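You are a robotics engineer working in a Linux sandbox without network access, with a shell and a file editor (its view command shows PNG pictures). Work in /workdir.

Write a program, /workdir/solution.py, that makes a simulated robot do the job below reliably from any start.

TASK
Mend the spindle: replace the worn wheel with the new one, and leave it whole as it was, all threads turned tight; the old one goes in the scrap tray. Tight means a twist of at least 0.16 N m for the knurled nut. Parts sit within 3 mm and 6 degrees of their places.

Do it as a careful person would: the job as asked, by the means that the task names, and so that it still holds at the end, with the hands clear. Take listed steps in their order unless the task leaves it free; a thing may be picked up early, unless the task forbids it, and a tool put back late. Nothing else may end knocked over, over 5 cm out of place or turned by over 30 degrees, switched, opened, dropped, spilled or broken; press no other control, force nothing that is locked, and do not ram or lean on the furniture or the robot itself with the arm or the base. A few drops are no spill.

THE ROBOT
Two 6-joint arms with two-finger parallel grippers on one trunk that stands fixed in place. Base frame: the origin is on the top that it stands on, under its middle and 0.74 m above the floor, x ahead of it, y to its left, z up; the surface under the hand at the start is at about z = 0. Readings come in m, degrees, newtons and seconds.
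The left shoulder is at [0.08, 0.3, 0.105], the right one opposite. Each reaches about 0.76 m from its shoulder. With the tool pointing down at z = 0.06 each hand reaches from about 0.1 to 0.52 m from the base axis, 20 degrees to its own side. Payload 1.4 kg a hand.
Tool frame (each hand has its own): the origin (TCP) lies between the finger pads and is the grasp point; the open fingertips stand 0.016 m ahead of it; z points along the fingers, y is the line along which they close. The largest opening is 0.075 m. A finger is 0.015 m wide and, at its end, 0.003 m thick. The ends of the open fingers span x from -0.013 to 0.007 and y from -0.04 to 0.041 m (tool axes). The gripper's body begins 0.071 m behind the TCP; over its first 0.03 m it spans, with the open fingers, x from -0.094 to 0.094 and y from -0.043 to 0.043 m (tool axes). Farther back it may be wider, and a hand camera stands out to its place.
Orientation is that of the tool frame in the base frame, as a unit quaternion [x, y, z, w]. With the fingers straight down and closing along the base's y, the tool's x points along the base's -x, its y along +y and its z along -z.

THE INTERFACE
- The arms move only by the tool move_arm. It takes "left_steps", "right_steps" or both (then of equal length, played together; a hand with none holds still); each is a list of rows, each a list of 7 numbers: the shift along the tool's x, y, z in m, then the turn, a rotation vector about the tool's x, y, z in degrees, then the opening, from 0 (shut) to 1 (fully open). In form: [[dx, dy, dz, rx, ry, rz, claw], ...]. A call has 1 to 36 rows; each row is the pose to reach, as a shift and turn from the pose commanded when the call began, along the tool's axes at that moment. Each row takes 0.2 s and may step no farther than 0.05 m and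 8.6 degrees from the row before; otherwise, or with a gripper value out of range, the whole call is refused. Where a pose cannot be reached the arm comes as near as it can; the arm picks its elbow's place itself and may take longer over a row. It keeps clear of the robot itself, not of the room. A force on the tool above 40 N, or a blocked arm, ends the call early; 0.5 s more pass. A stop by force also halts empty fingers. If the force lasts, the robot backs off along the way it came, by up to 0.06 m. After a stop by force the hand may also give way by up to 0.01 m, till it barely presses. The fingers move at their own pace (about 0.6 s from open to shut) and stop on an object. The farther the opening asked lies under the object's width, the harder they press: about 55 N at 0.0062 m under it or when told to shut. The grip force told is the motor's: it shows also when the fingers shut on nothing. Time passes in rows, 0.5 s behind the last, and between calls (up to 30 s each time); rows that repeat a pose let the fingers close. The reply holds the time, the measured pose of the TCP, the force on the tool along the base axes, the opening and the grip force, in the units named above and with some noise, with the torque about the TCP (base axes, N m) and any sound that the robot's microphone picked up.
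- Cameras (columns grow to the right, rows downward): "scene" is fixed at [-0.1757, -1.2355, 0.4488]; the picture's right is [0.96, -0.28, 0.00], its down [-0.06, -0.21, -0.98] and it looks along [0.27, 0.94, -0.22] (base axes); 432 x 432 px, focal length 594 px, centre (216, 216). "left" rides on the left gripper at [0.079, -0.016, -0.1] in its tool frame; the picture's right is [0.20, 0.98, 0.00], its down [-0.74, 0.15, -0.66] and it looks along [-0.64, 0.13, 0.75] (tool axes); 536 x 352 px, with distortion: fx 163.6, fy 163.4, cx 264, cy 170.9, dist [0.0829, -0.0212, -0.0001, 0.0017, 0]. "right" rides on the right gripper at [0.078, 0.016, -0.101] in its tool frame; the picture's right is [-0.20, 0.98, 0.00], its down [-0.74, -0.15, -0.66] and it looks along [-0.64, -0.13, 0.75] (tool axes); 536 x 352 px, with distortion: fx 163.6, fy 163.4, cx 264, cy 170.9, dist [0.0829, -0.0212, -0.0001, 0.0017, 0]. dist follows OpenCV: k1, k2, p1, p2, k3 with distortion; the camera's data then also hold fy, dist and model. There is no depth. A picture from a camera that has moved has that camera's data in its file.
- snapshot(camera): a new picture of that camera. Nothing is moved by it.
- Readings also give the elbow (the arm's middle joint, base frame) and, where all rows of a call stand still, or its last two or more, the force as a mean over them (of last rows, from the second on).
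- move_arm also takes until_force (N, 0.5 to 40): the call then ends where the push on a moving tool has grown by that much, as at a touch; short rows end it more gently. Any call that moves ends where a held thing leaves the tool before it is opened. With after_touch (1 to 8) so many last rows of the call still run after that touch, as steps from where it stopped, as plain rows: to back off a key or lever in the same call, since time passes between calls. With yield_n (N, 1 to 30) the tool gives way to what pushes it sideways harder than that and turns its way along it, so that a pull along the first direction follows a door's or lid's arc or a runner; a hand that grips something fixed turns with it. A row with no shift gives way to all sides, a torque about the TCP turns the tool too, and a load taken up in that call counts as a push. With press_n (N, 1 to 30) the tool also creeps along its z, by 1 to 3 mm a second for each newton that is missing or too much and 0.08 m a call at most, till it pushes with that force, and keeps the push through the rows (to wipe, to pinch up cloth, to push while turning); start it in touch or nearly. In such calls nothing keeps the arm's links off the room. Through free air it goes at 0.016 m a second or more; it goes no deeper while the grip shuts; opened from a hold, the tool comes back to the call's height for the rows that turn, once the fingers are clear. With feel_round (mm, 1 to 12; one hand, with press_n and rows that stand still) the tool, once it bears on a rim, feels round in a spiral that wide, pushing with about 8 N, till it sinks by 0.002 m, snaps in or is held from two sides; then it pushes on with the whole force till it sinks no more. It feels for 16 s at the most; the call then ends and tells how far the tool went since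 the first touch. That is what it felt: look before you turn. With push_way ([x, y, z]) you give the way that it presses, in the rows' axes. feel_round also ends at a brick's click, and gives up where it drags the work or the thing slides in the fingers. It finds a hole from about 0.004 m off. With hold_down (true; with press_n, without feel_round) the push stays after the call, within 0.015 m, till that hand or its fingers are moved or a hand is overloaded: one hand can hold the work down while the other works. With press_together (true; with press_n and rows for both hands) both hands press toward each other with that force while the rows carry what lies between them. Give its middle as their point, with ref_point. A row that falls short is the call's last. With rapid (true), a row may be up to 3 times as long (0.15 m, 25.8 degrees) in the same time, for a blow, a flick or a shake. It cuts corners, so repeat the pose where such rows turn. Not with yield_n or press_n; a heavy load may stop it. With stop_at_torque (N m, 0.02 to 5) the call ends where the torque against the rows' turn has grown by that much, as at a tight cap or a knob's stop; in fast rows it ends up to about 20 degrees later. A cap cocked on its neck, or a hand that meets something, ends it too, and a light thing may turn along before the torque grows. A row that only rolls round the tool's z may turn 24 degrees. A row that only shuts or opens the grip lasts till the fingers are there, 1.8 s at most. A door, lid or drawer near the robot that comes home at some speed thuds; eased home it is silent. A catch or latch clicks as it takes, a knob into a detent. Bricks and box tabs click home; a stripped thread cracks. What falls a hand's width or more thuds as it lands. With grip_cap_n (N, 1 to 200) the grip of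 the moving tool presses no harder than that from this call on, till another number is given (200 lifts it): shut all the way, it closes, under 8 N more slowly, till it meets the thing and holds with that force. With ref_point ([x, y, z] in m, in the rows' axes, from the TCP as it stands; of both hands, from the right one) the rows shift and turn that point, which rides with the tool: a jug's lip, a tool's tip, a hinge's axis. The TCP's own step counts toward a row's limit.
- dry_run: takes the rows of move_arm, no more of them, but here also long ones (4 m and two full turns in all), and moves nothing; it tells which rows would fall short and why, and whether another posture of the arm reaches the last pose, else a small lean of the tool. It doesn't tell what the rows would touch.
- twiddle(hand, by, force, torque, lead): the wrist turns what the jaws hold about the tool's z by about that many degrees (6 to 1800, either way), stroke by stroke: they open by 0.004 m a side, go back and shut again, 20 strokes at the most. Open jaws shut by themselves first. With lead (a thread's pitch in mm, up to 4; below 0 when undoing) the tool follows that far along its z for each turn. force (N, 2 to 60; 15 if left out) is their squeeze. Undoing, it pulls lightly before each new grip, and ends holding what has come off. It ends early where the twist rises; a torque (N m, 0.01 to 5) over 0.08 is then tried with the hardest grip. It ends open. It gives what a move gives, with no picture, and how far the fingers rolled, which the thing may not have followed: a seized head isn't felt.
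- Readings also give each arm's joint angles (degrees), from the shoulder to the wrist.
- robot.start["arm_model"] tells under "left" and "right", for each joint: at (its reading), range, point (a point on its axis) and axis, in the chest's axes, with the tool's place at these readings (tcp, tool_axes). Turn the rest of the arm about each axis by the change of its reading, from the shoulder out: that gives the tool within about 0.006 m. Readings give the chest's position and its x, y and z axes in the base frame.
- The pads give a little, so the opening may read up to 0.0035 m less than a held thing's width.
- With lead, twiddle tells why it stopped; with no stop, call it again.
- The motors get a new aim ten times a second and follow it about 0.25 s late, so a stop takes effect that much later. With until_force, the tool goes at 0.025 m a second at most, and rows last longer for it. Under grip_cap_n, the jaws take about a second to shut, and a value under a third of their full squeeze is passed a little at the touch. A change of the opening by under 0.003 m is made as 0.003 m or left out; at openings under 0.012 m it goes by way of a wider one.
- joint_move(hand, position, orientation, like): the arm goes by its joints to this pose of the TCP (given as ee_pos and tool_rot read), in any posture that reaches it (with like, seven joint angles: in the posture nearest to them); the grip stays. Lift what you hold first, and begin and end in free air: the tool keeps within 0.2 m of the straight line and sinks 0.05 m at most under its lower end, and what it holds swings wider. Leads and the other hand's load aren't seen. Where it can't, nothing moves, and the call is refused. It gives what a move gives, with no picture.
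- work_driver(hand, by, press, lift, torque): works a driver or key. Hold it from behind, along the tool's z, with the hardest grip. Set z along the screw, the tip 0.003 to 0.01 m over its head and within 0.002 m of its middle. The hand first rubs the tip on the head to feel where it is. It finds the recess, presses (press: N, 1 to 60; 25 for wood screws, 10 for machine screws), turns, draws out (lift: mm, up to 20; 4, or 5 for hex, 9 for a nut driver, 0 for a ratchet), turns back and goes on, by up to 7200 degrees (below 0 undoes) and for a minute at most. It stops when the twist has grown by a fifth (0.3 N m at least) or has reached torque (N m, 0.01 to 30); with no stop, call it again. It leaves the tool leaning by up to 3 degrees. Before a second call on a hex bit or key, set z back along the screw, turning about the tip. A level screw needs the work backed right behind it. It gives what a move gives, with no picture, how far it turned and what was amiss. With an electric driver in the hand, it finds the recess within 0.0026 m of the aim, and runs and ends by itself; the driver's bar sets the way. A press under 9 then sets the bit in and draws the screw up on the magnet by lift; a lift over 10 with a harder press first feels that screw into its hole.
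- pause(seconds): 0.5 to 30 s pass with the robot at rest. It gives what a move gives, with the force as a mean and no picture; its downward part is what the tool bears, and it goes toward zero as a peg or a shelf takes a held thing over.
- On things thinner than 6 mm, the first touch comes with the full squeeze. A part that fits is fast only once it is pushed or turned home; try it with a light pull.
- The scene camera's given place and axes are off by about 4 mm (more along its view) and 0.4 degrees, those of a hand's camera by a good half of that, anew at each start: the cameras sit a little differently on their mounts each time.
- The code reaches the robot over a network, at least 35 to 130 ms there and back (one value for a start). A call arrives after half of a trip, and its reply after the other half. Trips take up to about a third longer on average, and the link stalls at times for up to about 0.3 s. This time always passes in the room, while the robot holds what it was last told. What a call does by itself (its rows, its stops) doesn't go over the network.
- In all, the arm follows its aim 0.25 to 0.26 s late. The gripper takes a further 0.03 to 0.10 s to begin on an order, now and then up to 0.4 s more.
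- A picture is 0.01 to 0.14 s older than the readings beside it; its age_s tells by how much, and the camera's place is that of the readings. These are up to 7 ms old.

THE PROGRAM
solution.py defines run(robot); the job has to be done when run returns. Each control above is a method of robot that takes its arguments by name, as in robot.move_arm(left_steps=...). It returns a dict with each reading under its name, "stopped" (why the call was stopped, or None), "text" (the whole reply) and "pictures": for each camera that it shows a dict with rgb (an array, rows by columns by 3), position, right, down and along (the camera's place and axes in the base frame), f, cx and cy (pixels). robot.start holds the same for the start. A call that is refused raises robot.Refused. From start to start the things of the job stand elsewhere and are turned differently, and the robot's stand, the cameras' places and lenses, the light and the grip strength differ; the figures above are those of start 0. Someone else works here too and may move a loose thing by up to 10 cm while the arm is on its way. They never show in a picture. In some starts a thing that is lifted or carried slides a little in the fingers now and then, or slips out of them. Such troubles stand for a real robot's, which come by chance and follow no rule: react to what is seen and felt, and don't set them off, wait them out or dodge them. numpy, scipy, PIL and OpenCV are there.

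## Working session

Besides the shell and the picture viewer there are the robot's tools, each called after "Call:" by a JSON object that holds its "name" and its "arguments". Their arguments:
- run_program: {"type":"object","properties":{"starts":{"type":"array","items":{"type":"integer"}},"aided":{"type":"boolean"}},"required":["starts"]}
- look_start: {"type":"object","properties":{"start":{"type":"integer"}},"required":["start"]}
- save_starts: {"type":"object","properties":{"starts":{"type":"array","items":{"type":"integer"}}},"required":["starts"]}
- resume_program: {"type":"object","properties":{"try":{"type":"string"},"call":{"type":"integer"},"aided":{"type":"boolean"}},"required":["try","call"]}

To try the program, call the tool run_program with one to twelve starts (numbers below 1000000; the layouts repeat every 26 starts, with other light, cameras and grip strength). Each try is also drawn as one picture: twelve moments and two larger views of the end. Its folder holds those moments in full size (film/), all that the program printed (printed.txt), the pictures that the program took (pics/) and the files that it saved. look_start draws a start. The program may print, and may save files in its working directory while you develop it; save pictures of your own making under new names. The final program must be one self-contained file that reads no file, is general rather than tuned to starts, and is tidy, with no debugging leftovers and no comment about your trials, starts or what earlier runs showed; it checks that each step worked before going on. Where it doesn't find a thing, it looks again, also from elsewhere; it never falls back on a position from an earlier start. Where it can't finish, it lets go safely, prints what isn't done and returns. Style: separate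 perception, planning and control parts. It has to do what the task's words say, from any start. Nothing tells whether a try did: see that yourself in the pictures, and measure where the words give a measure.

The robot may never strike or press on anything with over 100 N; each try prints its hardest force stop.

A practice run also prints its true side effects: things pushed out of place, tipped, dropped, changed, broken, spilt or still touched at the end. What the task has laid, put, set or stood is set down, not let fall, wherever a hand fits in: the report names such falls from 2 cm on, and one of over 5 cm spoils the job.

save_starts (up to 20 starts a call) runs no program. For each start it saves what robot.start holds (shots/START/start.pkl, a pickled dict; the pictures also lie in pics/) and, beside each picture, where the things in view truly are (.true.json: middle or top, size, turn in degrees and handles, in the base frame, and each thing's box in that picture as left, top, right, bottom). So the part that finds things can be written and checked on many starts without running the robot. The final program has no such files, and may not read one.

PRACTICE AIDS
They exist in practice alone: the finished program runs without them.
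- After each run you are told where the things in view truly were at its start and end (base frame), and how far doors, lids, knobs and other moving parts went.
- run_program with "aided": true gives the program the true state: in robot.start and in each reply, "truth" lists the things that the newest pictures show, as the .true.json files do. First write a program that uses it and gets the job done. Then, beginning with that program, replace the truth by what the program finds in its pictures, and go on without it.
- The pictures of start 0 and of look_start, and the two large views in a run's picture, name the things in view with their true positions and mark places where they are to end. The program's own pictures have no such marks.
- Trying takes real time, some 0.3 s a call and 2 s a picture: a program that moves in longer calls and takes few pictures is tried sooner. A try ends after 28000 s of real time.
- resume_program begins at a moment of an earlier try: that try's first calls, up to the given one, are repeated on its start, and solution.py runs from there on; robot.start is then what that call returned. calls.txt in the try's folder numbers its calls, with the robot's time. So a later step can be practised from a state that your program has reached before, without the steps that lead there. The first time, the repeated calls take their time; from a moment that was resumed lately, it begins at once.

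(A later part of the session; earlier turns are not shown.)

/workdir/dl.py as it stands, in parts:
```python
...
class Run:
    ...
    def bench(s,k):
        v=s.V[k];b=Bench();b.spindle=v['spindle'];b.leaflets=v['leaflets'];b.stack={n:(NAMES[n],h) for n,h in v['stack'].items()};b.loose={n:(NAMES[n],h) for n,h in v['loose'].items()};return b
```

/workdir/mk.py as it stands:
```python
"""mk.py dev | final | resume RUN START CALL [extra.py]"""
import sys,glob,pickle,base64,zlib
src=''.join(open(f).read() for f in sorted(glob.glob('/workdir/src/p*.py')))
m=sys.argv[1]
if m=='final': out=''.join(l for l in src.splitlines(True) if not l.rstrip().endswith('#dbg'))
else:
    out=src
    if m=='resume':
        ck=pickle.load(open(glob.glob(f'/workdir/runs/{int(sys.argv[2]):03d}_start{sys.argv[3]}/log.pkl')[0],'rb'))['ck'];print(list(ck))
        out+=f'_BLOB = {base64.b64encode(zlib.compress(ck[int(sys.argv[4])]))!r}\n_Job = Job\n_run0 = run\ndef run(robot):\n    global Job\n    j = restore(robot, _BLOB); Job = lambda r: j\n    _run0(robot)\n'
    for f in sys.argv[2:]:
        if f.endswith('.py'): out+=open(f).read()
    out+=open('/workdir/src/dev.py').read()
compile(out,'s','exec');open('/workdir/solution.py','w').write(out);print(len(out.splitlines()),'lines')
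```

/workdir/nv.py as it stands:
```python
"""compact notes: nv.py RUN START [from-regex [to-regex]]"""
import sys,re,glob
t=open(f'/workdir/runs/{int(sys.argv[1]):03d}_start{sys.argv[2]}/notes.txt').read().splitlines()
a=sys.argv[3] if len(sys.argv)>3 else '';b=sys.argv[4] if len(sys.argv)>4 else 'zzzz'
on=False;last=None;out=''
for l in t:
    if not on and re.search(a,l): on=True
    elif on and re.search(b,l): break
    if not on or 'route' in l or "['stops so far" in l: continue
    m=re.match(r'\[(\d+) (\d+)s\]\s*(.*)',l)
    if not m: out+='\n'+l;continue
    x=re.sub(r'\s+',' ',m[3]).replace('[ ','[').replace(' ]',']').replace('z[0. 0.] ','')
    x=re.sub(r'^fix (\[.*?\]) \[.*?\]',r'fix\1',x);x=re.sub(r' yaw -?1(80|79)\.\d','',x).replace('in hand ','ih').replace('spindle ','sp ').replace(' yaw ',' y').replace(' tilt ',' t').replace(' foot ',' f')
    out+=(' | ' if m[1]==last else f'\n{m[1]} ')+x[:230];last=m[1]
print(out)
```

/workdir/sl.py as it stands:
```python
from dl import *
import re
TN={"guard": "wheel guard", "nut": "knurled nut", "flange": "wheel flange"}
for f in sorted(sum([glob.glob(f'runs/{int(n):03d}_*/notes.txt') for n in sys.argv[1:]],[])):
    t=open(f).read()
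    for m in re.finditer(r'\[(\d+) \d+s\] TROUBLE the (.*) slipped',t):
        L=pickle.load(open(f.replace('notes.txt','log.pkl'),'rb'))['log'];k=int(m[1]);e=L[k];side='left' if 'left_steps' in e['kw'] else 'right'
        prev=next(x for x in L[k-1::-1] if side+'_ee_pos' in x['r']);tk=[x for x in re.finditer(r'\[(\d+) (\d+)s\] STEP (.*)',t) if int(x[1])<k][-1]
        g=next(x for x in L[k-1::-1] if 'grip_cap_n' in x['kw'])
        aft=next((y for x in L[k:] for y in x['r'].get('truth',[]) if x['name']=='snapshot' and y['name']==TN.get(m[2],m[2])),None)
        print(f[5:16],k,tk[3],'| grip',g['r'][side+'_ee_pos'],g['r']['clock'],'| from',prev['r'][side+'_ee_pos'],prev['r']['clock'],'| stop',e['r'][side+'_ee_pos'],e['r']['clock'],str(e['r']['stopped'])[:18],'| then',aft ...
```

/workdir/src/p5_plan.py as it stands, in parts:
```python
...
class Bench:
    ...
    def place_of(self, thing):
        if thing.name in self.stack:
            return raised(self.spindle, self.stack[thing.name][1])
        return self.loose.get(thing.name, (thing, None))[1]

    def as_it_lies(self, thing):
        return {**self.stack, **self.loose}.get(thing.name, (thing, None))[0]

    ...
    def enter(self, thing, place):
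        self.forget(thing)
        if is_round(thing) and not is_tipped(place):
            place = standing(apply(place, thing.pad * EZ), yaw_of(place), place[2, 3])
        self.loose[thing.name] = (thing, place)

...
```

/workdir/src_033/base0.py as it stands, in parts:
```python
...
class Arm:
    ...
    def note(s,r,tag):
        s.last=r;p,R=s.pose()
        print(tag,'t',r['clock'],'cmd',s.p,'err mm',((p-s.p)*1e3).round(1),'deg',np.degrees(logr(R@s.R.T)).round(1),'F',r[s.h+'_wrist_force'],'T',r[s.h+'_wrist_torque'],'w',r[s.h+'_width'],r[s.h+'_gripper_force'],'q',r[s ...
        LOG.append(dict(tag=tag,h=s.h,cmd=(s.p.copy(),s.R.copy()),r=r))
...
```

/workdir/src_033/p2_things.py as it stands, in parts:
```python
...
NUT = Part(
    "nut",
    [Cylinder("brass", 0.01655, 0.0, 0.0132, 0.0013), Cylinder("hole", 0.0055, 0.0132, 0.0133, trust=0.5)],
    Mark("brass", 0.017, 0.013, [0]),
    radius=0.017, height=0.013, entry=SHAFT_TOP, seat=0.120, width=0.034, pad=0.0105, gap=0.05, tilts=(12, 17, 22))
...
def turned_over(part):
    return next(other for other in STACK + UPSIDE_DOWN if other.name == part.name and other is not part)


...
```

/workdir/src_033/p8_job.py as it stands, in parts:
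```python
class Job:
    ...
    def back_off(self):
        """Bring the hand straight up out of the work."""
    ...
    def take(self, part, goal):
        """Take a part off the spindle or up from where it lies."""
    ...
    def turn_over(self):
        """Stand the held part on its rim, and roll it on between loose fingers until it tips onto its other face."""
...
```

```bash
cd /workdir && ls runs | grep "^032"; du -sh runs; df -h . | tail -1; python3 sl.py 32; python3 nv.py 32 87 | grep STEP
```

```text
032_start87
032_start88
032_start89
032_start90
032_start91
032_start92
032_start93
032_start94
032_start95
032_start96
032_start97
032_start98
7.3G	runs
/dev/vda        252G  9.0G   73G  12% /
032_start90 146 nut table | grip [0.1948, -0.1629, 0.148] 294.3 | from [0.2145, -0.1943, 0.1918] 303.1 | stop [0.2144, -0.194, 0.1916] 304.0 None | then ([0.195, -0.281, 0.007], 0)
032_start90 167 nut table | grip [0.1918, -0.2855, 0.0189] 328.5 | from [0.242, -0.3562, 0.0634] 332.5 | stop [0.2421, -0.3559, 0.0635] 333.4 None | then ([0.209, -0.305, 0.007], 0)
032_start90 279 flange spindle | grip [0.0601, -0.5896, 0.0277] 492.5 | from [0.0597, -0.5876, 0.0631] 494.1 | stop [0.0598, -0.5875, 0.0629] 494.9 None | then ([0.066, -0.575, 0.007], 0)
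032_start91 35 guard table | grip [0.2039, -0.1794, 0.1613] 65.4 | from [0.2046, -0.1786, 0.2321] 67.7 | stop [0.2047, -0.1786, 0.2321] 68.5 None | then ([0.202, -0.175, 0.117], 0)
032_start91 284 nut spindle | grip [0.3891, -0.4556, 0.0152] 472.9 | from [0.3918, -0.3451, 0.131] 477.0 | stop [0.3918, -0.3451, 0.1309] 477.8 None | then ([0.402, -0.384, 0.007], 0)
032_start92 214 new wheel spindle | grip [0.2218, -0.3685, 0.0204] 390.9 | from [0.2205, -0.3696, 0.0584] 393.1 | stop [0.2207, -0.3694, 0.0585] 393.9 None | then ([0.224, -0.372, 0.016], 0)
032_start92 295 nut spindle | grip [0.0875, -0.5631, 0.0189] 487.1 | from [0.2073, -0.5056, 0.1018] 491.3 | stop [0.2071, -0.5057, 0.1017] 492.0 None | then ([0.171, -0.543, 0.007], 0)
032_start93 168 flange table | grip [0.1972, -0.1703, 0.1308] 327.9 | from [0.4108, -0.4361, 0.065] 335.1 | stop [0.4111, -0.4357, 0.0653] 335.9 None | then ([0.409, -0.412, 0.007], 0)
032_start93 185 flange table | grip [0.4062, -0.4133, 0.0238] 354.8 | from [0.4049, -0.4127, 0.0591] 356.4 | stop [0.4049, -0.4129, 0.0589] 357.2 None | then ([0.406, -0.411, 0.007], 0)
032_start93 201 flange table | grip [0.4034, -0.4122, 0.0237] 374.5 | from [0.4025, -0.412, 0.0586] 376.1 | stop [0.4024, -0.4119, 0.0583] 376.9 None | then ([0.404, -0.408, 0.007], 0)
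032_start96 146 nut table | grip [0.2089, -0.4392, 0.2313] 294.4 | from [0.209, -0.4392, 0.2313] 300.6 | stop [0.209, -0.4392, 0.2313] 301.4 None | then ([0.2, 0.03, 0.136], 0)
032_start96 159 nut table | grip [0.209, -0.4392, 0.2314] 316.9 | from [0.209, -0.4392, 0.2314] 319.8 | stop [0.209, -0.4392, 0.2314] 320.7 None | then ([0.2, 0.03, 0.136], 0)
032_start96 174 nut table | grip [0.209, -0.4392, 0.2314] 336.4 | from [0.209, -0.4392, 0.2314] 339.4 | stop [0.209, -0.4392, 0.2314] 340.2 None | then ([0.2, 0.03, 0.136], 0)
032_start96 190 nut table | grip [0.209, -0.4392, 0.2314] 357.1 | from [0.209, -0.4392, 0.2314] 360.7 | stop [0.209, -0.4392, 0.2314] 361.5 None | then ([0.2, 0.03, 0.136], 0)
032_start96 204 nut table | grip [0.209, -0.4392, 0.2314] 377.0 | from [0.209, -0.4392, 0.2314] 380.7 | stop [0.209, -0.4392, 0.2314] 381.5 None | then ([0.2, 0.03, 0.136], 0)
032_start97 404 guard spindle | grip [0.3057, -0.363, 0.104] 741.3 | from [0.3036, -0.3627, 0.1404] 743.6 | stop [0.3035, -0.3626, 0.1403] 744.4 None | then ([0.295, -0.35, 0.053], 0)
24 find tray [('[288.1 137. -0.3] y84.0', 0.99, 82, ''), ('[296.9 133. 0.6] y84.3', 0.82, 102, '')] T[0.283, 0.134] f0.0 y-96 t0 | find new wheel [('[122.5 -445.6 0.] y-0.0', 1.0, 88, ''), ('[122.4 -445.7 -0.] y-0.0', 1.0, 87, '')] T[0.118, -0.457] f0.0 y-47 t0 | STEP guard table
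45 look at guard [288.4 -585.4 0.4] y-90.0 [(0.83, 216)] T[0.277, -0.582] f0.0 y179 t0 | STEP nut table
152 look at nut [149. 8.9 3.] y79.9 [(0.81, 69)] T[0.144, 0.008] f0.0 y-4 t0 | STEP flange table
171 look at flange [109. -589.9 3.7] y-80.0 [(0.81, 90), (0.55, 29)] T[0.102, -0.583] f0.0 y151 t0 | STEP worn wheel tray
192 look at worn wheel [288.9 139.2 7.3] y59.9 [(0.83, 58)] T[0.283, 0.137] f0.004 y-79 t0 | STEP new wheel spindle
231 sp 0.91 163 | fix[-0.1 0.1 0.3] | on sp new wheel 0.99 135 [0.2 -0.3 73.9] z[-0.1 -0.3] y-0.0 T[0.2, -0.17] f0.074 y93 t0 | STEP flange spindle
262 sp 0.94 242 | fix[-0.1 0. 0.] | on sp flange 0.73 62 [-0.3 0.3 106.7] z[-0.3 0.3] y0.0 T[0.2, -0.17] f0.106 y-91 t0 | STEP nut spindle
382 sp 0.94 262 | fix[-0.9 0.4 0.3] | on sp nut 0.84 59 [-0.1 -0. 120.6] z[0. -0.1] y-0.0 T[0.2, -0.17] f0.12 y-44 t0 | STEP guard spindle
```

```bash
cd /workdir && python3 nv.py 32 88 | grep STEP | cut -c1-160 | tail -7; cat > x_ud.py <<'E'
_mend = _Job.mend
def _one(s):
    s.bench.enter(turned_over(NUT), s.bench.place_of(NUT))
    for _ in range(4):
        try:
            s.take(NUT, "table"); s.turn_over(); break
        except Trouble as t:
            note("TR", t); s.back_off()
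            if not s.bench.as_it_lies(NUT).upside_down: break
    note("TEST go")
    _mend(s)
_Job.mend = _one
E
```

```text
47 look at guard [357.7 477. -0.9] y89.9 [(0.83, 206)] T[0.35, 0.476] f0.0 y0 t0 | STEP nut table
154 look at nut [111.1 -90.3 3.] y-89.9 [(0.81, 69)] T[0.102, -0.083] f0.0 y-75 t0 | STEP flange table
174 look at flange [189.8 500. 1.4] y59.8 [(0.85, 102), (0.41, 54)] T[0.185, 0.495] f0.0 y30 t0 | STEP worn wheel tray
195 look at worn wheel [249.9 313.1 4.2] y30.0 [(0.84, 59)] T[0.239, 0.311] f0.004 y0 t0 | STEP new wheel spindle
236 sp 0.94 117 | fix[-1. 0.5 0.6] | on sp new wheel 1.0 138 [-0.2 0.1 74.1] z[-0.5 0.5] y0.0 T[0.2, 0.08] f0.074 y174 t0 | STEP flange spindle
264 sp 0.95 205 | fix[-0.9 -0.5 0.2] | on sp flange 0.74 60 [-0. 0. 106.2] z[0.1 0.] y0.0 T[0.2, 0.08] f0.106 y-90 t0 | STEP nut spindle
384 sp 0.92 266 | fix[0.7 0.1 -0.4] | on sp nut 0.78 58 [-0.1 -0.1 120.9] z[-0.4 0.1] y-0.0 T[0.2, 0.08] f0.12 y-46 t0 | STEP guard spindle
```

```bash
cd /workdir && for s in 89 94 95; do python3 nv.py 32 $s | grep -E "STEP (flange table|nut spindle)" | cut -c1-110; done
```

```text
153 look at nut [99.1 88.7 2.6] y100.0 [(0.77, 66)] T[0.095, 0.086] f0.0 y-8 t0 | STEP flange table
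260 sp 0.97 213 | fix[-0.3 0. -0.1] | on sp flange 0.78 71 [-0.1 -0.2 106.1] z[-0.4 -0.4] y-0.0 T[0.2, -0.07] 
155 look at nut [179.3 159.1 0.5] y60.0 [(0.85, 73)] T[0.163, 0.156] f0.0 y-62 t0 | STEP flange table
273 sp 0.97 245 | fix[-0.1 -0.1 0.4] | on sp flange 0.71 56 [-0.2 0. 106.3] z[-0.3 0.] y0.0 T[0.15, -0.02] f0.
156 look at nut [428.4 -367.7 -1.2] y-10.0 [(0.95, 80)] T[0.421, -0.363] f0.0 y-118 t0 | STEP flange table
264 sp 0.97 209 | fix[0.2 -0. 0.4] | on sp flange 0.78 73 [0.2 -0.4 106.5] z[-0.3 -0.6] y-0.0 T[0.2, -0.07] f0
```

```bash
cd /workdir && python3 mk.py resume 32 95 264 x_ud.py
```

```text
[24, 47, 156, 177, 201, 234, 264, 384]
2154 lines
```

Call:
{"name": "resume_program", "arguments": {"try": "032_start95", "call": 264, "aided": true}}

```text
start 95: the program ran to its end; ended at 989 s after 294 calls; force stops 0; side effects: none; picture: runs/034_start95/film.png
truly, at the start (base frame, m): new wheel middle [0.247, -0.2, 0.016], turned -75.0 degrees; wheel flange middle [0.2, -0.07, 0.113], turned -90.0 degrees; wheel guard middle [0.2, -0.07, 0.117], turned -90.0 degrees; knurled nut middle [0.2, -0.07, 0.127], turned -90.0 degrees; worn wheel middle [0.2, -0.07, 0.09], turned -90.0 degrees; scrap top [0.244, 0.244, 0.004], turned -104.0 degrees; scrap tray middle [0.244, 0.244, 0.015], turned -104.0 degrees; leaflet middle [0.451, -0.052, 0.133], turned -89.0 degrees; die spring middle [0.245, -0.665, 0.015], turned -90.0 degrees; guide pillar middle [0.051, -0.595, 0.053], turned -90.0 degrees
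truly, at the end (base frame, m): new wheel middle [0.2, -0.07, 0.09], turned -95.0 degrees; wheel guard middle [0.2, -0.07, 0.117], turned -90.0 degrees; worn wheel middle [0.246, 0.246, 0.02], turned -20.0 degrees; scrap top [0.245, 0.244, 0.004], turned -104.0 degrees; guide pillar middle [0.099, -0.595, 0.053], turned -90.0 degrees; guide pillar middle [0.051, -0.595, 0.053], turned -90.0 degrees; scrap tray middle [0.245, 0.244, 0.015], turned -104.0 degrees; die bush middle [0.18, -0.65, 0.011], turned -90.0 degrees; punch middle [0.051, -0.64, 0.034], turned -90.0 degrees; die spring middle [0.245, -0.665, 0.015], turned -90.0 degrees; white tool block middle [0.075, -0.67, 0.013], turned -90.0 degrees
Trouble: the thread does not take the nut this way up.
Trouble: the thread does not take the nut this way up.
The new wheel is on, the nut is tight, the guard is back and the worn wheel lies in the scrap tray.
```

```bash
cd /workdir && grep -vE "route|  fix|tighten|  in " runs/034_start95/notes.txt | cut -c1-230 | head -70
```

```text
[3 478s]   look at nut [ 428.7 -369.8   -0.6] z[0. 0.] yaw -10.0 [(0.95, 77)] T[0.421, -0.363] foot 0.0 yaw -118 tilt 0
[6 481s]   look at nut [ 428.2 -369.7   -0.9] z[0. 0.] yaw -10.0 [(0.86, 68)] T[0.421, -0.363] foot 0.0 yaw -118 tilt 0
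[12 488s]   took right 0.032 [ 8.3 -0.  20.5] z[-35.3   0. ] yaw -180.0 T[0.418, -0.363] foot 0.033 yaw -118 tilt 1
[14 496s]   park [93.8 91.1 16.4] z[54.5 -9.6] yaw -10.0 0
[21 507s] ROLLED 0.0324 [145.9  81.7  19.8] z[-35.    6.2] yaw 169.7 [-1.8, -0.9, 1.2] T[0.128, 0.086] foot -0.003 yaw -87 tilt 147
[24 510s]   look at nut [137.7  82.5   0.7] z[0. 0.] yaw -0.0 [(0.95, 90)] T[0.128, 0.086] foot -0.003 yaw -87 tilt 147
[24 510s] TEST go
[24 510s] STEP nut spindle
[27 516s]   look at nut [139.7  84.6   1.5] z[0. 0.] yaw -0.0 [(0.82, 68)] T[0.128, 0.086] foot -0.003 yaw -87 tilt 147
[31 521s]   look at nut [140.1  84.3   1.7] z[0. 0.] yaw -0.0 [(0.82, 80)] T[0.128, 0.086] foot -0.003 yaw -87 tilt 147
[35 526s]   took right 0.032 [ 0.9 -0.  18.4] z[-11.9   0. ] yaw 180.0 T[0.133, 0.082] foot 0.032 yaw -85 tilt 179
[37 529s]     spindle 0.91 254
[39 531s]     spindle 0.92 248
[41 532s]     spindle 0.9 240
[43 533s]     spindle 0.93 247
[47 537s]     spindle 0.95 222
[49 541s]   stroke 0 True 0.129 0.032 [-0.3, -0.6, -0.7] [0.03, -0.01, -0.01]
[52 546s]     spindle 0.94 255
[52 546s]     on spindle nut 0.95 71 [ -0.3  -0.1 120.7] z[-0.7 -0.1] yaw 0.0 T[0.2, -0.07] foot 0.12 yaw -168 tilt 180
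[52 546s] TROUBLE the thread does not take the nut this way up
[53 548s] STEP nut spindle
[56 558s]     spindle 0.91 256
[61 564s]     spindle 0.93 288
[65 568s]   took right 0.032 [-9.1 -0.1 21.5] z[30.4  0. ] yaw -180.0 T[0.201, -0.069] foot 0.145 yaw -168 tilt 179
[67 574s]   park [ 436.  -372.2   16.7] z[-52.9  19.2] yaw -20.0 0
[74 586s] ROLLED 0.0324 [ 391.1 -353.9   20.1] z[ 41.2 -14.6] yaw 159.4 [1.8, -0.5, 1.6] T[0.396, -0.354] foot -0.004 yaw -109 tilt 85
[77 588s]   look at nut [ 406.1 -359.1    8.1] z[0. 0.] yaw 0.0 [(0.38, 25)] T[0.397, -0.354] foot -0.003 yaw -110 tilt 90
[77 588s]   find nut [('[ 402.1 -357.4   16.7] z[ 51.7 -22.9] yaw -26.4', 1.0, 88, ''), ('[ 414.  -362.7   14.6] z[-51.6  23.1] yaw -20.2', 0.87, 81, '')] T[0.397, -0.354] foot -0.003 yaw -110 tilt 90
[77 588s] STEP nut spindle
[80 600s]   look at nut [ 409.2 -362.4    6.8] z[0. 0.] yaw -26.4 [(0.61, 38)] T[0.397, -0.354] foot -0.003 yaw -110 tilt 90
[80 600s]   find nut [('[ 398.7 -357.8   17.1] z[ 53.5 -20.5] yaw 69.8', 0.98, 63, ''), ('[ 398.7 -357.9   17.1] z[ 53.5 -20.5] yaw 167.0', 0.97, 61, '')] T[0.397, -0.354] foot -0.003 yaw -110 tilt 90
[80 600s] SHOVE right [ 370.2 -345.5   39.9] z[ 33.1 -12.1] yaw 160.0 [ 0.048  -0.0213 -0.    ]
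[86 614s]   find nut [('[ 427.  -367.6   -0.2] z[0. 0.] yaw 0.0', 0.95, 69, '')] T[0.419, -0.362] foot 0.0 yaw -125 tilt 180
[89 618s]   look at nut [ 425.4 -368.3   -1.2] z[0. 0.] yaw 0.0 [(0.95, 79)] T[0.419, -0.362] foot 0.0 yaw -125 tilt 180
[93 623s]   look at nut [ 425.9 -367.3   -1.9] z[0. 0.] yaw 0.0 [(0.91, 87)] T[0.419, -0.362] foot 0.0 yaw -125 tilt 180
[99 630s]   took right 0.0328 [ 0.2  0.  18.1] z[-11.9   0. ] yaw 180.0 T[0.417, -0.362] foot 0.034 yaw -125 tilt 179
[101 636s]     spindle 0.89 249
[103 638s]     spindle 0.92 253
[105 639s]     spindle 0.93 250
[107 640s]     spindle 0.93 249
[111 644s]     spindle 0.94 219
[113 648s]   stroke 0 True 0.129 0.0328 [-1.1, 0.0, -2.1] [0.03, 0.01, 0.03]
[116 653s]     spindle 0.94 255
[116 653s]     on spindle nut 0.96 72 [ -0.3  -0.1 120.5] z[-0.8 -0.1] yaw 0.0 T[0.2, -0.07] foot 0.12 yaw -117 tilt 180
[116 653s] TROUBLE the thread does not take the nut this way up
[117 655s] STEP nut spindle
[120 665s]     spindle 0.91 260
[123 669s]     spindle 0.92 282
[128 674s]   took right 0.0328 [-9.  -0.1 21.1] z[30.4 -0. ] yaw -180.0 T[0.199, -0.07] foot 0.146 yaw -117 tilt 179
[130 681s]   park [ 436.  -372.2   16.7] z[-52.9  19.2] yaw -20.0 0
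[136 691s] EXTRA ['stopped in row 11 (right hand): the held thing left the tool; the commanded pose is now the measured one']
[136 691s] STOP right stopped in row 11 (right hand): the held thing left the tool; the commanded pose is now the measured one 0.0185 1.8
[137 692s]   resync (0.00041231056256177195, 0.10529066209107436) 0.0324
[138 692s] ROLLED 0.0324 [ 395.9 -354.8   16.3] z[ 40.7 -14.2] yaw 159.6 [-0.2, -0.7, 0.1] T[0.398, -0.354] foot 0.0 yaw -155 tilt 1
[141 695s]   look at nut [ 405.9 -359.3    0.2] z[0. 0.] yaw -0.0 [(0.89, 67)] T[0.398, -0.354] foot 0.0 yaw -155 tilt 0
[141 695s] STEP nut spindle
[144 699s]   look at nut [ 404.7 -360.2   -0.9] z[0. 0.] yaw 0.0 [(0.93, 78)] T[0.398, -0.354] foot 0.0 yaw -155 tilt 0
[147 703s]   look at nut [ 405.4 -359.5   -2. ] z[0. 0.] yaw 0.0 [(0.95, 91)] T[0.398, -0.354] foot 0.0 yaw -155 tilt 0
[152 709s]   took right 0.0324 [ 1.  -0.  18.1] z[-11.9   0. ] yaw 180.0 T[0.395, -0.354] foot 0.035 yaw -154 tilt 1
[154 715s]     spindle 0.88 244
[156 716s]     spindle 0.91 245
[158 718s]     spindle 0.91 241
[160 719s]     spindle 0.93 246
[164 723s]     spindle 0.95 229
[166 726s]   stroke 0 True 0.129 0.0324 [0.1, -0.7, 4.1] [-0.47, 0.04, 0.06]
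[169 732s]     spindle 0.95 263
[169 732s]     on spindle nut 0.86 84 [ -0.   -0.1 129.4] z[0.1 0.1] yaw 0.0 T[0.2, -0.07] foot 0.129 yaw -147 tilt 0
[171 738s]   stroke 1 True 0.1294 0.0328 [-0.2, 1.2, 1.4] [-0.1, -0.07, 0.04]
[175 749s]   stroke 2 True 0.1289 0.0328 [0.4, -0.5, 0.9] [-0.06, 0.05, 0.06]
[179 760s]   stroke 3 True 0.1284 0.0324 [-0.8, -1.9, 0.8] [-0.02, -0.06, 0.03]
```

```bash
cd /workdir && cat src/p0_head.py src/p1_solids.py src/p3_vision.py
```

```text
"""Replace the worn wheel of the deburring spindle.

The file has five parts: geometry, models of the things, perception, planning and control.
Lengths are in metres and angles in degrees, unless a name or comment says otherwise.
"""
from collections import namedtuple
from contextlib import suppress
from copy import copy
from functools import cached_property
from itertools import product

import cv2
import numpy as np
from scipy.ndimage import binary_erosion, distance_transform_edt, gaussian_filter1d, maximum_filter1d
from scipy.optimize import least_squares
from scipy.sparse.csgraph import dijkstra
from scipy.spatial import ConvexHull
from scipy.spatial.transform import Rotation

# ======================================================================================
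# Geometry
# ======================================================================================

EX, EY, EZ = np.eye(3)


def unit(v):
    return v / np.maximum(np.linalg.norm(v, axis=-1, keepdims=True), 1e-12)


def dot(a, b):
    return np.sum(a * b, axis=-1)


def wrap(angle):
    return (angle + 180) % 360 - 180


def heading(v):
    return np.degrees(np.arctan2(v[..., 1], v[..., 0]))


def radial(angle):
    a = np.radians(angle)
    return np.stack([np.cos(a), np.sin(a), 0 * a], axis=-1)


def turn(vector):
    return Rotation.from_rotvec(vector, degrees=True).as_matrix()


def turn_of(matrix):
    return Rotation.from_matrix(matrix[:3, :3]).as_rotvec(degrees=True)


def pose(place=(0, 0, 0), axes=np.eye(3)):
    matrix = np.eye(4)
    matrix[:3, :3], matrix[:3, 3] = axes, place
    return matrix


def inverse(p):
    return pose(-p[:3, 3] @ p[:3, :3], p[:3, :3].T)


def apply(p, points):
    return np.asarray(points) @ p[:3, :3].T + p[:3, 3]


def motion(shift, rotation, pivot):
    """The rigid motion that turns about the pivot and then shifts."""
    axes = turn(rotation)
    return pose(np.add(shift, pivot) - axes @ pivot, axes)


def standing(place, yaw=0.0, height=0.0):
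    return pose((place[0], place[1], height), turn(yaw * EZ))


def raised(p, height):
    return pose(height * EZ) @ p


def yaw_of(p):
    return heading(p[:3, 0])


def turned_to(p, yaw):
    """The pose turned about its own z axis to that yaw."""
    return p @ standing((0, 0), yaw - yaw_of(p))


def lean(p):
    return np.degrees(np.arccos(np.clip(p[2, 2], -1, 1)))


def apart(a, b):
    """The distance and the angle between two poses."""
    return np.linalg.norm(a[:3, 3] - b[:3, 3]), np.linalg.norm(turn_of(inverse(a) @ b))


def between(a, b, step, step_angle):
    """Poses on the straight way from a (left out) to b."""
    distance, angle = apart(a, b)
    count = max(1, int(np.ceil(max(distance / step, angle / step_angle))))
    way = inverse(a) @ b
    rotation = turn_of(way)
    return [a @ pose(way[:3, 3] * s, turn(rotation * s)) for s in np.arange(1, count + 1) / count]


# ======================================================================================
# Models: the things as sets of simple solids
# ======================================================================================


def edge_rows(points, tangent, face_a, face_b):
    """Samples of an edge: the point, the edge's direction and the normals of its two faces."""
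    return np.stack(np.broadcast_arrays(points, tangent, face_a, face_b), axis=1)


def spread(low, high, spacing):
    count = max(1, int(round(abs(high - low) / spacing)))
    return low + (high - low) * (np.arange(count) + 0.5) / count


def tube_crossings(eye, rays, radius):
    """Where rays enter and leave an endless upright tube; inf and -inf if they miss it."""
    a = dot(rays[:, :2], rays[:, :2]) + 1e-12
    b = rays[:, :2] @ eye[:2]
    root = b * b - a * (eye[:2] @ eye[:2] - radius ** 2)
    half = np.where(root > 0, np.sqrt(np.abs(root)), -np.inf)
    return (-b - half) / a, (-b + half) / a


class Cylinder:
    """An upright cylinder with rounded rims. Its trust is the weight of its edges in a fit."""

    def __init__(self, colour, radius, low, high, fillet=0.0, at=(0, 0), trust=1.0):
        self.colour, self.radius, self.low, self.high = colour, radius, low, high
        self.fillet, self.centre, self.trust = fillet, np.array([*at, 0.0]), trust

    def rim(self, radius, z, outward, upward, spacing):
        out = radial(spread(-180, 180, np.degrees(spacing / radius)))
        return edge_rows(self.centre + radius * out + z * EZ, np.cross(EZ, out), outward * out, upward * EZ)

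    def edges(self, eye, spacing):
        radius, low, high = self.radius - self.fillet, self.low + self.fillet, self.high - self.fillet
        rows = [self.rim(radius, high, 1, 1, spacing), self.rim(radius, low, 1, -1, spacing)]
        away = np.linalg.norm((eye - self.centre)[:2])
        if away > self.radius and high - low > spacing:
            for side in (-1, 1):
                out = radial(heading(eye - self.centre) + side * np.degrees(np.arccos(self.radius / away)))
                points = self.centre + radius * out + np.outer(spread(low, high, spacing), EZ)
                across = 0.3 * np.cross(EZ, out)
                rows.append(edge_rows(points, EZ, out + across, out - across))
        return np.concatenate(rows)

    def hit(self, eye, rays):
        near, far = tube_crossings(eye - self.centre, rays, self.radius)
        ends = (np.array([[self.low], [self.high]]) - eye[2]) / (rays[:, 2] + 1e-12)
        near, far = np.maximum(near, ends.min(0)), np.minimum(far, ends.max(0))
        return np.where((near < far) & (near > 0), near, np.inf)


class Wall(Cylinder):
    """A piece of a thin tube, reaching `span` to either side of +x."""

    def __init__(self, colour, radius, bore, low, high, span):
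        super().__init__(colour, radius, low, high)
        self.bore, self.span = bore, span

    def edges(self, eye, spacing):
        rows = np.concatenate([super().edges(eye, spacing), self.rim(self.bore, self.low, -1, -1, spacing)])
        rows = [rows[(np.abs(heading(rows[:, 0])) < self.span) & (rows[:, 0, 2] < self.high)]]
        heights = np.outer(spread(self.low, self.high, spacing), EZ)
        for side in (-1, 1):
            out = radial(side * self.span)
            for radius, outward in ((self.radius, 1), (self.bore, -1)):
                rows.append(edge_rows(radius * out + heights, EZ, outward * out, side * np.cross(EZ, out)))
        return np.concatenate(rows)

    def hit(self, eye, rays):
        reach = np.array(tube_crossings(eye, rays, self.radius) + tube_crossings(eye, rays, self.bore))
        points = eye + np.clip(reach, -9, 9)[..., None] * rays
        on_wall = (np.abs(heading(points)) < self.span) & (points[..., 2] > self.low) & (points[..., 2] < self.high)
        return np.where(on_wall & (reach > 0), reach, np.inf).min(0)


class Hull:
    """A convex solid that only hides what lies behind it."""

    def __init__(self, corners):
        self.planes = ConvexHull(corners).equations

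    def hit(self, eye, rays):
        slope = rays @ self.planes[:, :3].T + 1e-12
        reach = -(self.planes[:, :3] @ eye + self.planes[:, 3]) / slope
        near = np.where(slope < 0, reach, -np.inf).max(1)
        far = np.where(slope > 0, reach, np.inf).min(1)
        return np.where((near < far) & (near > 0), near, np.inf)


class Box(Hull):
    """A box round the z axis with rounded edges."""

    def __init__(self, colour, half_x, half_y, low, high, fillet=0.0, trust=1.0):
        self.colour, self.fillet, self.trust = colour, fillet, trust
        self.centre, self.half = (low + high) / 2 * EZ, np.array([half_x, half_y, (high - low) / 2])
        super().__init__(self.centre + self.half * (2 * np.array(list(np.ndindex(2, 2, 2))) - 1))

    def edges(self, eye, spacing):
        core, rows = self.half - self.fillet, []
        for along, a, b in ((EX, EY, EZ), (EY, EZ, EX), (EZ, EX, EY)):
            line = np.outer(spread(-core @ along, core @ along, spacing), along)
            for face_a, face_b in ((a, b), (a, -b), (-a, b), (-a, -b)):
                rows.append(edge_rows(self.centre + core * (face_a + face_b) + line, along, face_a, face_b))
        return np.concatenate(rows)


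# ======================================================================================
# Perception
# ======================================================================================

# Colour classes: the middle and half width of the hue, then the ranges of saturation and value.
COLOURS = {
    "table": (160, 28, 0.33, 2.0, 0.04, 2.0),
    "housing": (200, 75, -1.0, 0.34, 0.12, 2.0),
    "orange": (22, 11, 0.55, 2.0, 0.12, 2.0),
    "red": (0, 13, 0.42, 2.0, 0.10, 2.0),
    "yellow": (52, 11, 0.50, 2.0, 0.15, 2.0),
    "brass": (78, 48, 0.42, 2.0, 0.10, 2.0),
    "steel": (0, 999, -1.0, 0.33, 0.20, 2.0),
    "mirror": (130, 70, -1.0, 0.42, 0.12, 2.0),
    "paper": (0, 999, -1.0, 0.30, 0.36, 2.0),
    "dark": (0, 999, -1.0, 0.36, -1.0, 0.33),
    "hole": (0, 999, -1.0, 2.0, -1.0, 0.20),
}
# A grey also ends where it gets lighter (1) or darker (-1).
GREYS = {"steel": (1, -1), "dark": (1,)}
TABLE_RGB = np.array([0.145, 0.33, 0.268])


def within(value, low, high, softness):
    return np.clip(0.5 + np.minimum(value - low, high - value) / softness, 0, 1)


def colour_share(hsv, name):
    hue, width, s_low, s_high, v_low, v_high = COLOURS[name]
    return (within(wrap(hsv[..., 0] - hue), -width, width, 6) * within(hsv[..., 1], s_low, s_high, 0.12)
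            * within(hsv[..., 2], v_low, v_high, 0.06))


class Picture:
    """A camera picture with its lens and its given place, colour-balanced on the table top."""

    def __init__(self, data):
        self.raw = np.asarray(data["rgb"], np.float32) / 255
        self.size = np.array(self.raw.shape[1::-1])
        self.focal = np.array([data["f"], data.get("fy", data["f"])])
        self.centre = np.array([data["cx"], data["cy"]])
        self.dist = np.array(data.get("dist", np.zeros(5)), float)
        axes = Rotation.from_matrix(np.column_stack([data["right"], data["down"], data["along"]]))
        self.given = pose(data["position"], axes.as_matrix())
        self.shares = {}

    @cached_property
    def rgb(self):
        table = colour_share(cv2.cvtColor(self.raw, cv2.COLOR_RGB2HSV), "table") > 0.9
        if table.sum() < 2000:
            return self.raw
        gain = TABLE_RGB / np.median(self.raw[table], axis=0)
        return self.raw * np.float32(np.clip(gain / gain[1], 0.92, 1.08) * np.clip(gain[1], 0.75, 1.35))

    @cached_property
    def hsv(self):
        return cv2.cvtColor(cv2.GaussianBlur(self.rgb, (0, 0), 0.7), cv2.COLOR_RGB2HSV)

    def share(self, colour):
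        """How far each pixel has that colour, from 0 to 1."""
        if colour not in self.shares:
            self.shares[colour] = np.float32(colour_share(self.hsv, colour))
        return self.shares[colour]

    def project(self, points):
        """Pixels of points in the camera's frame; far outside the picture for those out of sight."""
        k1, k2, p1, p2, k3 = self.dist
        depth = np.maximum(points[..., 2], 1e-6)
        x, y = points[..., 0] / depth, points[..., 1] / depth
        r = x * x + y * y
        gain = 1 + r * (k1 + r * (k2 + r * k3))
        flat = np.stack([x * gain + 2 * p1 * x * y + p2 * (r + 2 * x * x),
                         y * gain + 2 * p2 * x * y + p1 * (r + 2 * y * y)], axis=-1)
        return np.where((r < 4)[..., None], flat * self.focal + self.centre, -999.0)

    def rays(self, pixels):
        flat = (np.reshape(pixels, (-1, 1, 2)) - self.centre) / self.focal
        flat = cv2.undistortPointsIter(flat, np.eye(3), self.dist, None, None, (cv2.TERM_CRITERIA_COUNT, 20, 0))
        return unit(np.column_stack([flat[:, 0], np.ones(len(flat))]))

    def shows(self, pixels, margin=0):
        return np.all((pixels >= margin) & (pixels <= self.size - 1 - margin), axis=-1)


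def sample(image, pixels):
    return cv2.remap(image, np.float32(pixels), None, cv2.INTER_LINEAR, borderMode=cv2.BORDER_REPLICATE)


# Visible edge samples of a model; an empty colour marks an edge with the same colour on both sides.
Outline = namedtuple("Outline", "points tangents normals colours weights")
# A thing's pose in the camera's frame, the share of its outline that was met, and in how many samples.
Fit = namedtuple("Fit", "seen support count")


def outline(picture, solids, seen, screens=()):
    """The edges of the solids that show at the pose `seen`. Screens are (solids, pose) that may hide them."""
    eye = inverse(seen)[:3, 3]
    spacing = 2.0 * np.linalg.norm(eye - 0.3 * eye[2] * EZ) / picture.focal[0]
    rows = [solid.edges(eye, spacing) for solid in solids]
    owner = np.repeat(np.arange(len(solids)), [len(r) for r in rows])
    points, tangents, face_a, face_b = np.concatenate(rows).transpose(1, 0, 2)
    view = unit(eye - points)
    facing = np.sort([dot(face_a, view), dot(face_b, view)], axis=0)
    crease = facing[0] > 0
    normals = unit(np.cross(tangents, view))
    normals *= np.where(dot(normals, face_a + face_b) < 0, -1, 1)[:, None]
    fillet = np.array([solid.fillet for solid in solids])[owner, None]
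    points = points + fillet * np.where(crease[:, None], unit(face_a + face_b), normals)

    reach = np.linalg.norm(points - eye, axis=1)
    beside = 1.6 * reach / picture.focal[0]
    colours = np.array([solid.colour for solid in solids])
    keep = (facing[1] > 0) & picture.shows(picture.project(apply(seen, points)), 3)
    for side in (-1, 1):
        rays = unit(points + side * beside[:, None] * normals - eye)
        hits = np.array([solid.hit(eye, rays) for solid in solids])
        own = np.flatnonzero(crease | (side < 0))
        hits[owner[own], own] = np.where(hits[owner[own], own] < reach[own] - 0.03, 0, reach[own])
        keep &= hits.min(0) > reach - 3 * beside
        for screen, screen_seen in screens:
            into = inverse(screen_seen) @ seen
            for solid in screen:
                keep &= solid.hit(apply(into, eye), rays @ into[:3, :3].T) > reach
    plain = crease | (np.isfinite(hits.min(0)) & (colours[hits.argmin(0)] == colours[owner]))
    weights = np.array([solid.trust for solid in solids])[owner] * np.where(plain, 0.15, 1.0)
    keep &= weights > 0
    return Outline(points[keep], tangents[keep], normals[keep], np.where(plain, "", colours[owner])[keep],
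                   weights[keep])


class EdgeScan:
    """Picture profiles across an outline, and how the outline moves with the thing's pose."""

    STEP = 0.5

    def __init__(self, picture, edges, seen, pivot, reach):
        def pixels_of(points):
            return picture.project(apply(seen, points))

        self.picture, self.edges = picture, edges
        self.pixels = pixels_of(edges.points)
        slopes = np.stack([pixels_of(edges.points + 1e-5 * axis) - self.pixels for axis in np.eye(3)], axis=2) / 1e-5
        self.along = unit(dot(slopes, edges.tangents[:, None]))
        across = self.along[:, ::-1] * [1, -1]
        self.across = across * np.sign(dot(across, dot(slopes, edges.normals[:, None])))[:, None]
        by_shift = np.einsum("ni,nij->nj", self.across, slopes)
        self.jacobian = np.hstack([by_shift, np.radians(np.cross(edges.points - pivot, by_shift))])
        self.offsets = np.arange(-reach, reach + 0.01, self.STEP)

    def profiles(self, image, rows=slice(None)):
        line = self.pixels[rows, None] + self.offsets[:, None] * self.across[rows, None]
        return sum(sample(image, line + shift * self.along[rows, None]) for shift in (-1, 0, 1)) / 3

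    def colour_steps(self):
        """For each sample and offset: how clearly the edge's colour ends there."""
        steps = np.zeros((len(self.pixels), len(self.offsets)))
        for colour in set(self.edges.colours) - {""}:
            rows = self.edges.colours == colour
            share = self.profiles(self.picture.share(colour), rows)
            steps[rows, 4:-4] = np.maximum(share[:, :-8] - share[:, 8:], 0)
            if colour in GREYS:
                light = np.log(self.profiles(self.picture.rgb, rows).mean(2) + 0.1)
                rise = np.max([sign * (light[:, 7:-1] - light[:, 1:-7]) for sign in GREYS[colour]], axis=0)
                steps[rows, 4:-4] = np.maximum(steps[rows, 4:-4], share[:, :-8] * np.clip(3 * rise - 0.2, 0, 0.9))
        return steps

    def nearest_edges(self, window):
        """The offset of the best picture edge at each sample, and how far it is believed."""
        rgb = self.profiles(self.picture.rgb)
        slope = gaussian_filter1d(rgb, 1.3, axis=1, order=1, mode="nearest") / self.STEP
        coloured = self.edges.colours != ""
        shade = unit(rgb[:, np.abs(self.offsets + 2.5) < 0.6].mean(1))[:, None] * coloured[:, None, None]
        strength = np.linalg.norm(slope - 0.65 * dot(slope, shade)[..., None] * shade, axis=2)
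        belief = np.where(coloured[:, None], np.clip(2.5 * self.colour_steps() - 0.25, 0, 1), 1)
        belief = belief * np.clip(strength / 0.015 - 0.4, 0, 1)
        peak = (strength >= maximum_filter1d(strength, 3, axis=1)) & (np.abs(self.offsets) <= 2 * window)
        best = np.argmax(peak * belief * np.sqrt(strength) * np.exp(-0.5 * (self.offsets / window) ** 2), axis=1)
        rows = np.arange(len(best))
        before, at, after = (strength[rows, best + k] for k in (-1, 0, 1))
        fine = np.clip(0.5 * (after - before) / np.maximum(2 * at - before - after, 1e-9), -1, 1)
        return self.offsets[best] + fine * self.STEP, (peak * belief)[rows, best]


def coarse_search(scan, doubt):
    """The change of pose, within about `doubt`, that best lays the outline on the colour borders."""
    rows = np.flatnonzero(scan.edges.colours != "")
    rows = rows[::max(1, len(rows) // 150)]
    steps, jacobian = scan.colour_steps()[rows] * scan.edges.weights[rows, None], scan.jacobian[rows] * doubt
    random = np.random.default_rng(0)
    mean, cover = np.zeros(6), np.eye(6)
    for blur in (4, 3, 2, 1.5, 1, 0.7):
        soft = gaussian_filter1d(steps, blur / scan.STEP, axis=1, mode="constant") * np.hypot(1, 0.6 * blur)
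        soft[:, [0, -1]] = 0
        tries = mean + random.standard_normal((1200, 6)) @ np.linalg.cholesky(cover).T
        column = np.rint((tries @ jacobian.T - scan.offsets[0]) / scan.STEP).astype(int)
        score = soft[np.arange(len(rows)), np.clip(column, 0, soft.shape[1] - 1)].mean(1) - 0.004 * dot(tries, tries)
        best = tries[np.argsort(score)[-50:]]
        mean, cover = best[-15:].mean(0), 1.3 * np.cov(best.T) + 1e-4 * np.eye(6)
    return mean * doubt


def fit_outline(picture, edges_at, guess, doubt, pivot):
    """Fit a pose to the picture. `doubt` is the guess's spread: three shifts and three turns about the pivot."""
    doubt, pivot, seen = np.asarray(doubt, float), np.asarray(pivot, float), guess
    for window in (None, 2.0, 1.5, 1.0, 0.8, 0.8):
        edges = edges_at(seen)
        coloured = edges.colours != ""
        if coloured.sum() < 8:
            return Fit(guess, 0.0, 0)
        scan = EdgeScan(picture, edges, seen, pivot, 7 if window else 40)
        if window is None:
            change = coarse_search(scan, doubt)
        else:
            offsets, belief = scan.nearest_edges(window)
            so_far = inverse(guess) @ seen
            so_far = np.concatenate([apply(so_far, pivot) - pivot, turn_of(so_far)])
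            change = np.zeros(6)
            for _ in range(4):
                miss = offsets - scan.jacobian @ change
                weighted = scan.jacobian.T * (belief * edges.weights / (1 + (2 * miss / window) ** 2) / 0.6 ** 2)
                change = np.linalg.solve(weighted @ scan.jacobian + np.diag(doubt ** -2),
                                         weighted @ offsets - so_far / doubt ** 2)
        seen = seen @ motion(change[:3], change[3:], pivot)
    met = (belief > 0.3) & (np.abs(miss) < 0.8)
    return Fit(seen, np.average(met[coloured], weights=edges.weights[coloured]), int(met[coloured].sum()))


def fit_model(picture, solids, guess, doubt, pivot=(0, 0, 0), screens=()):
    return fit_outline(picture, lambda seen: outline(picture, solids, seen, screens), guess, doubt, pivot)
```

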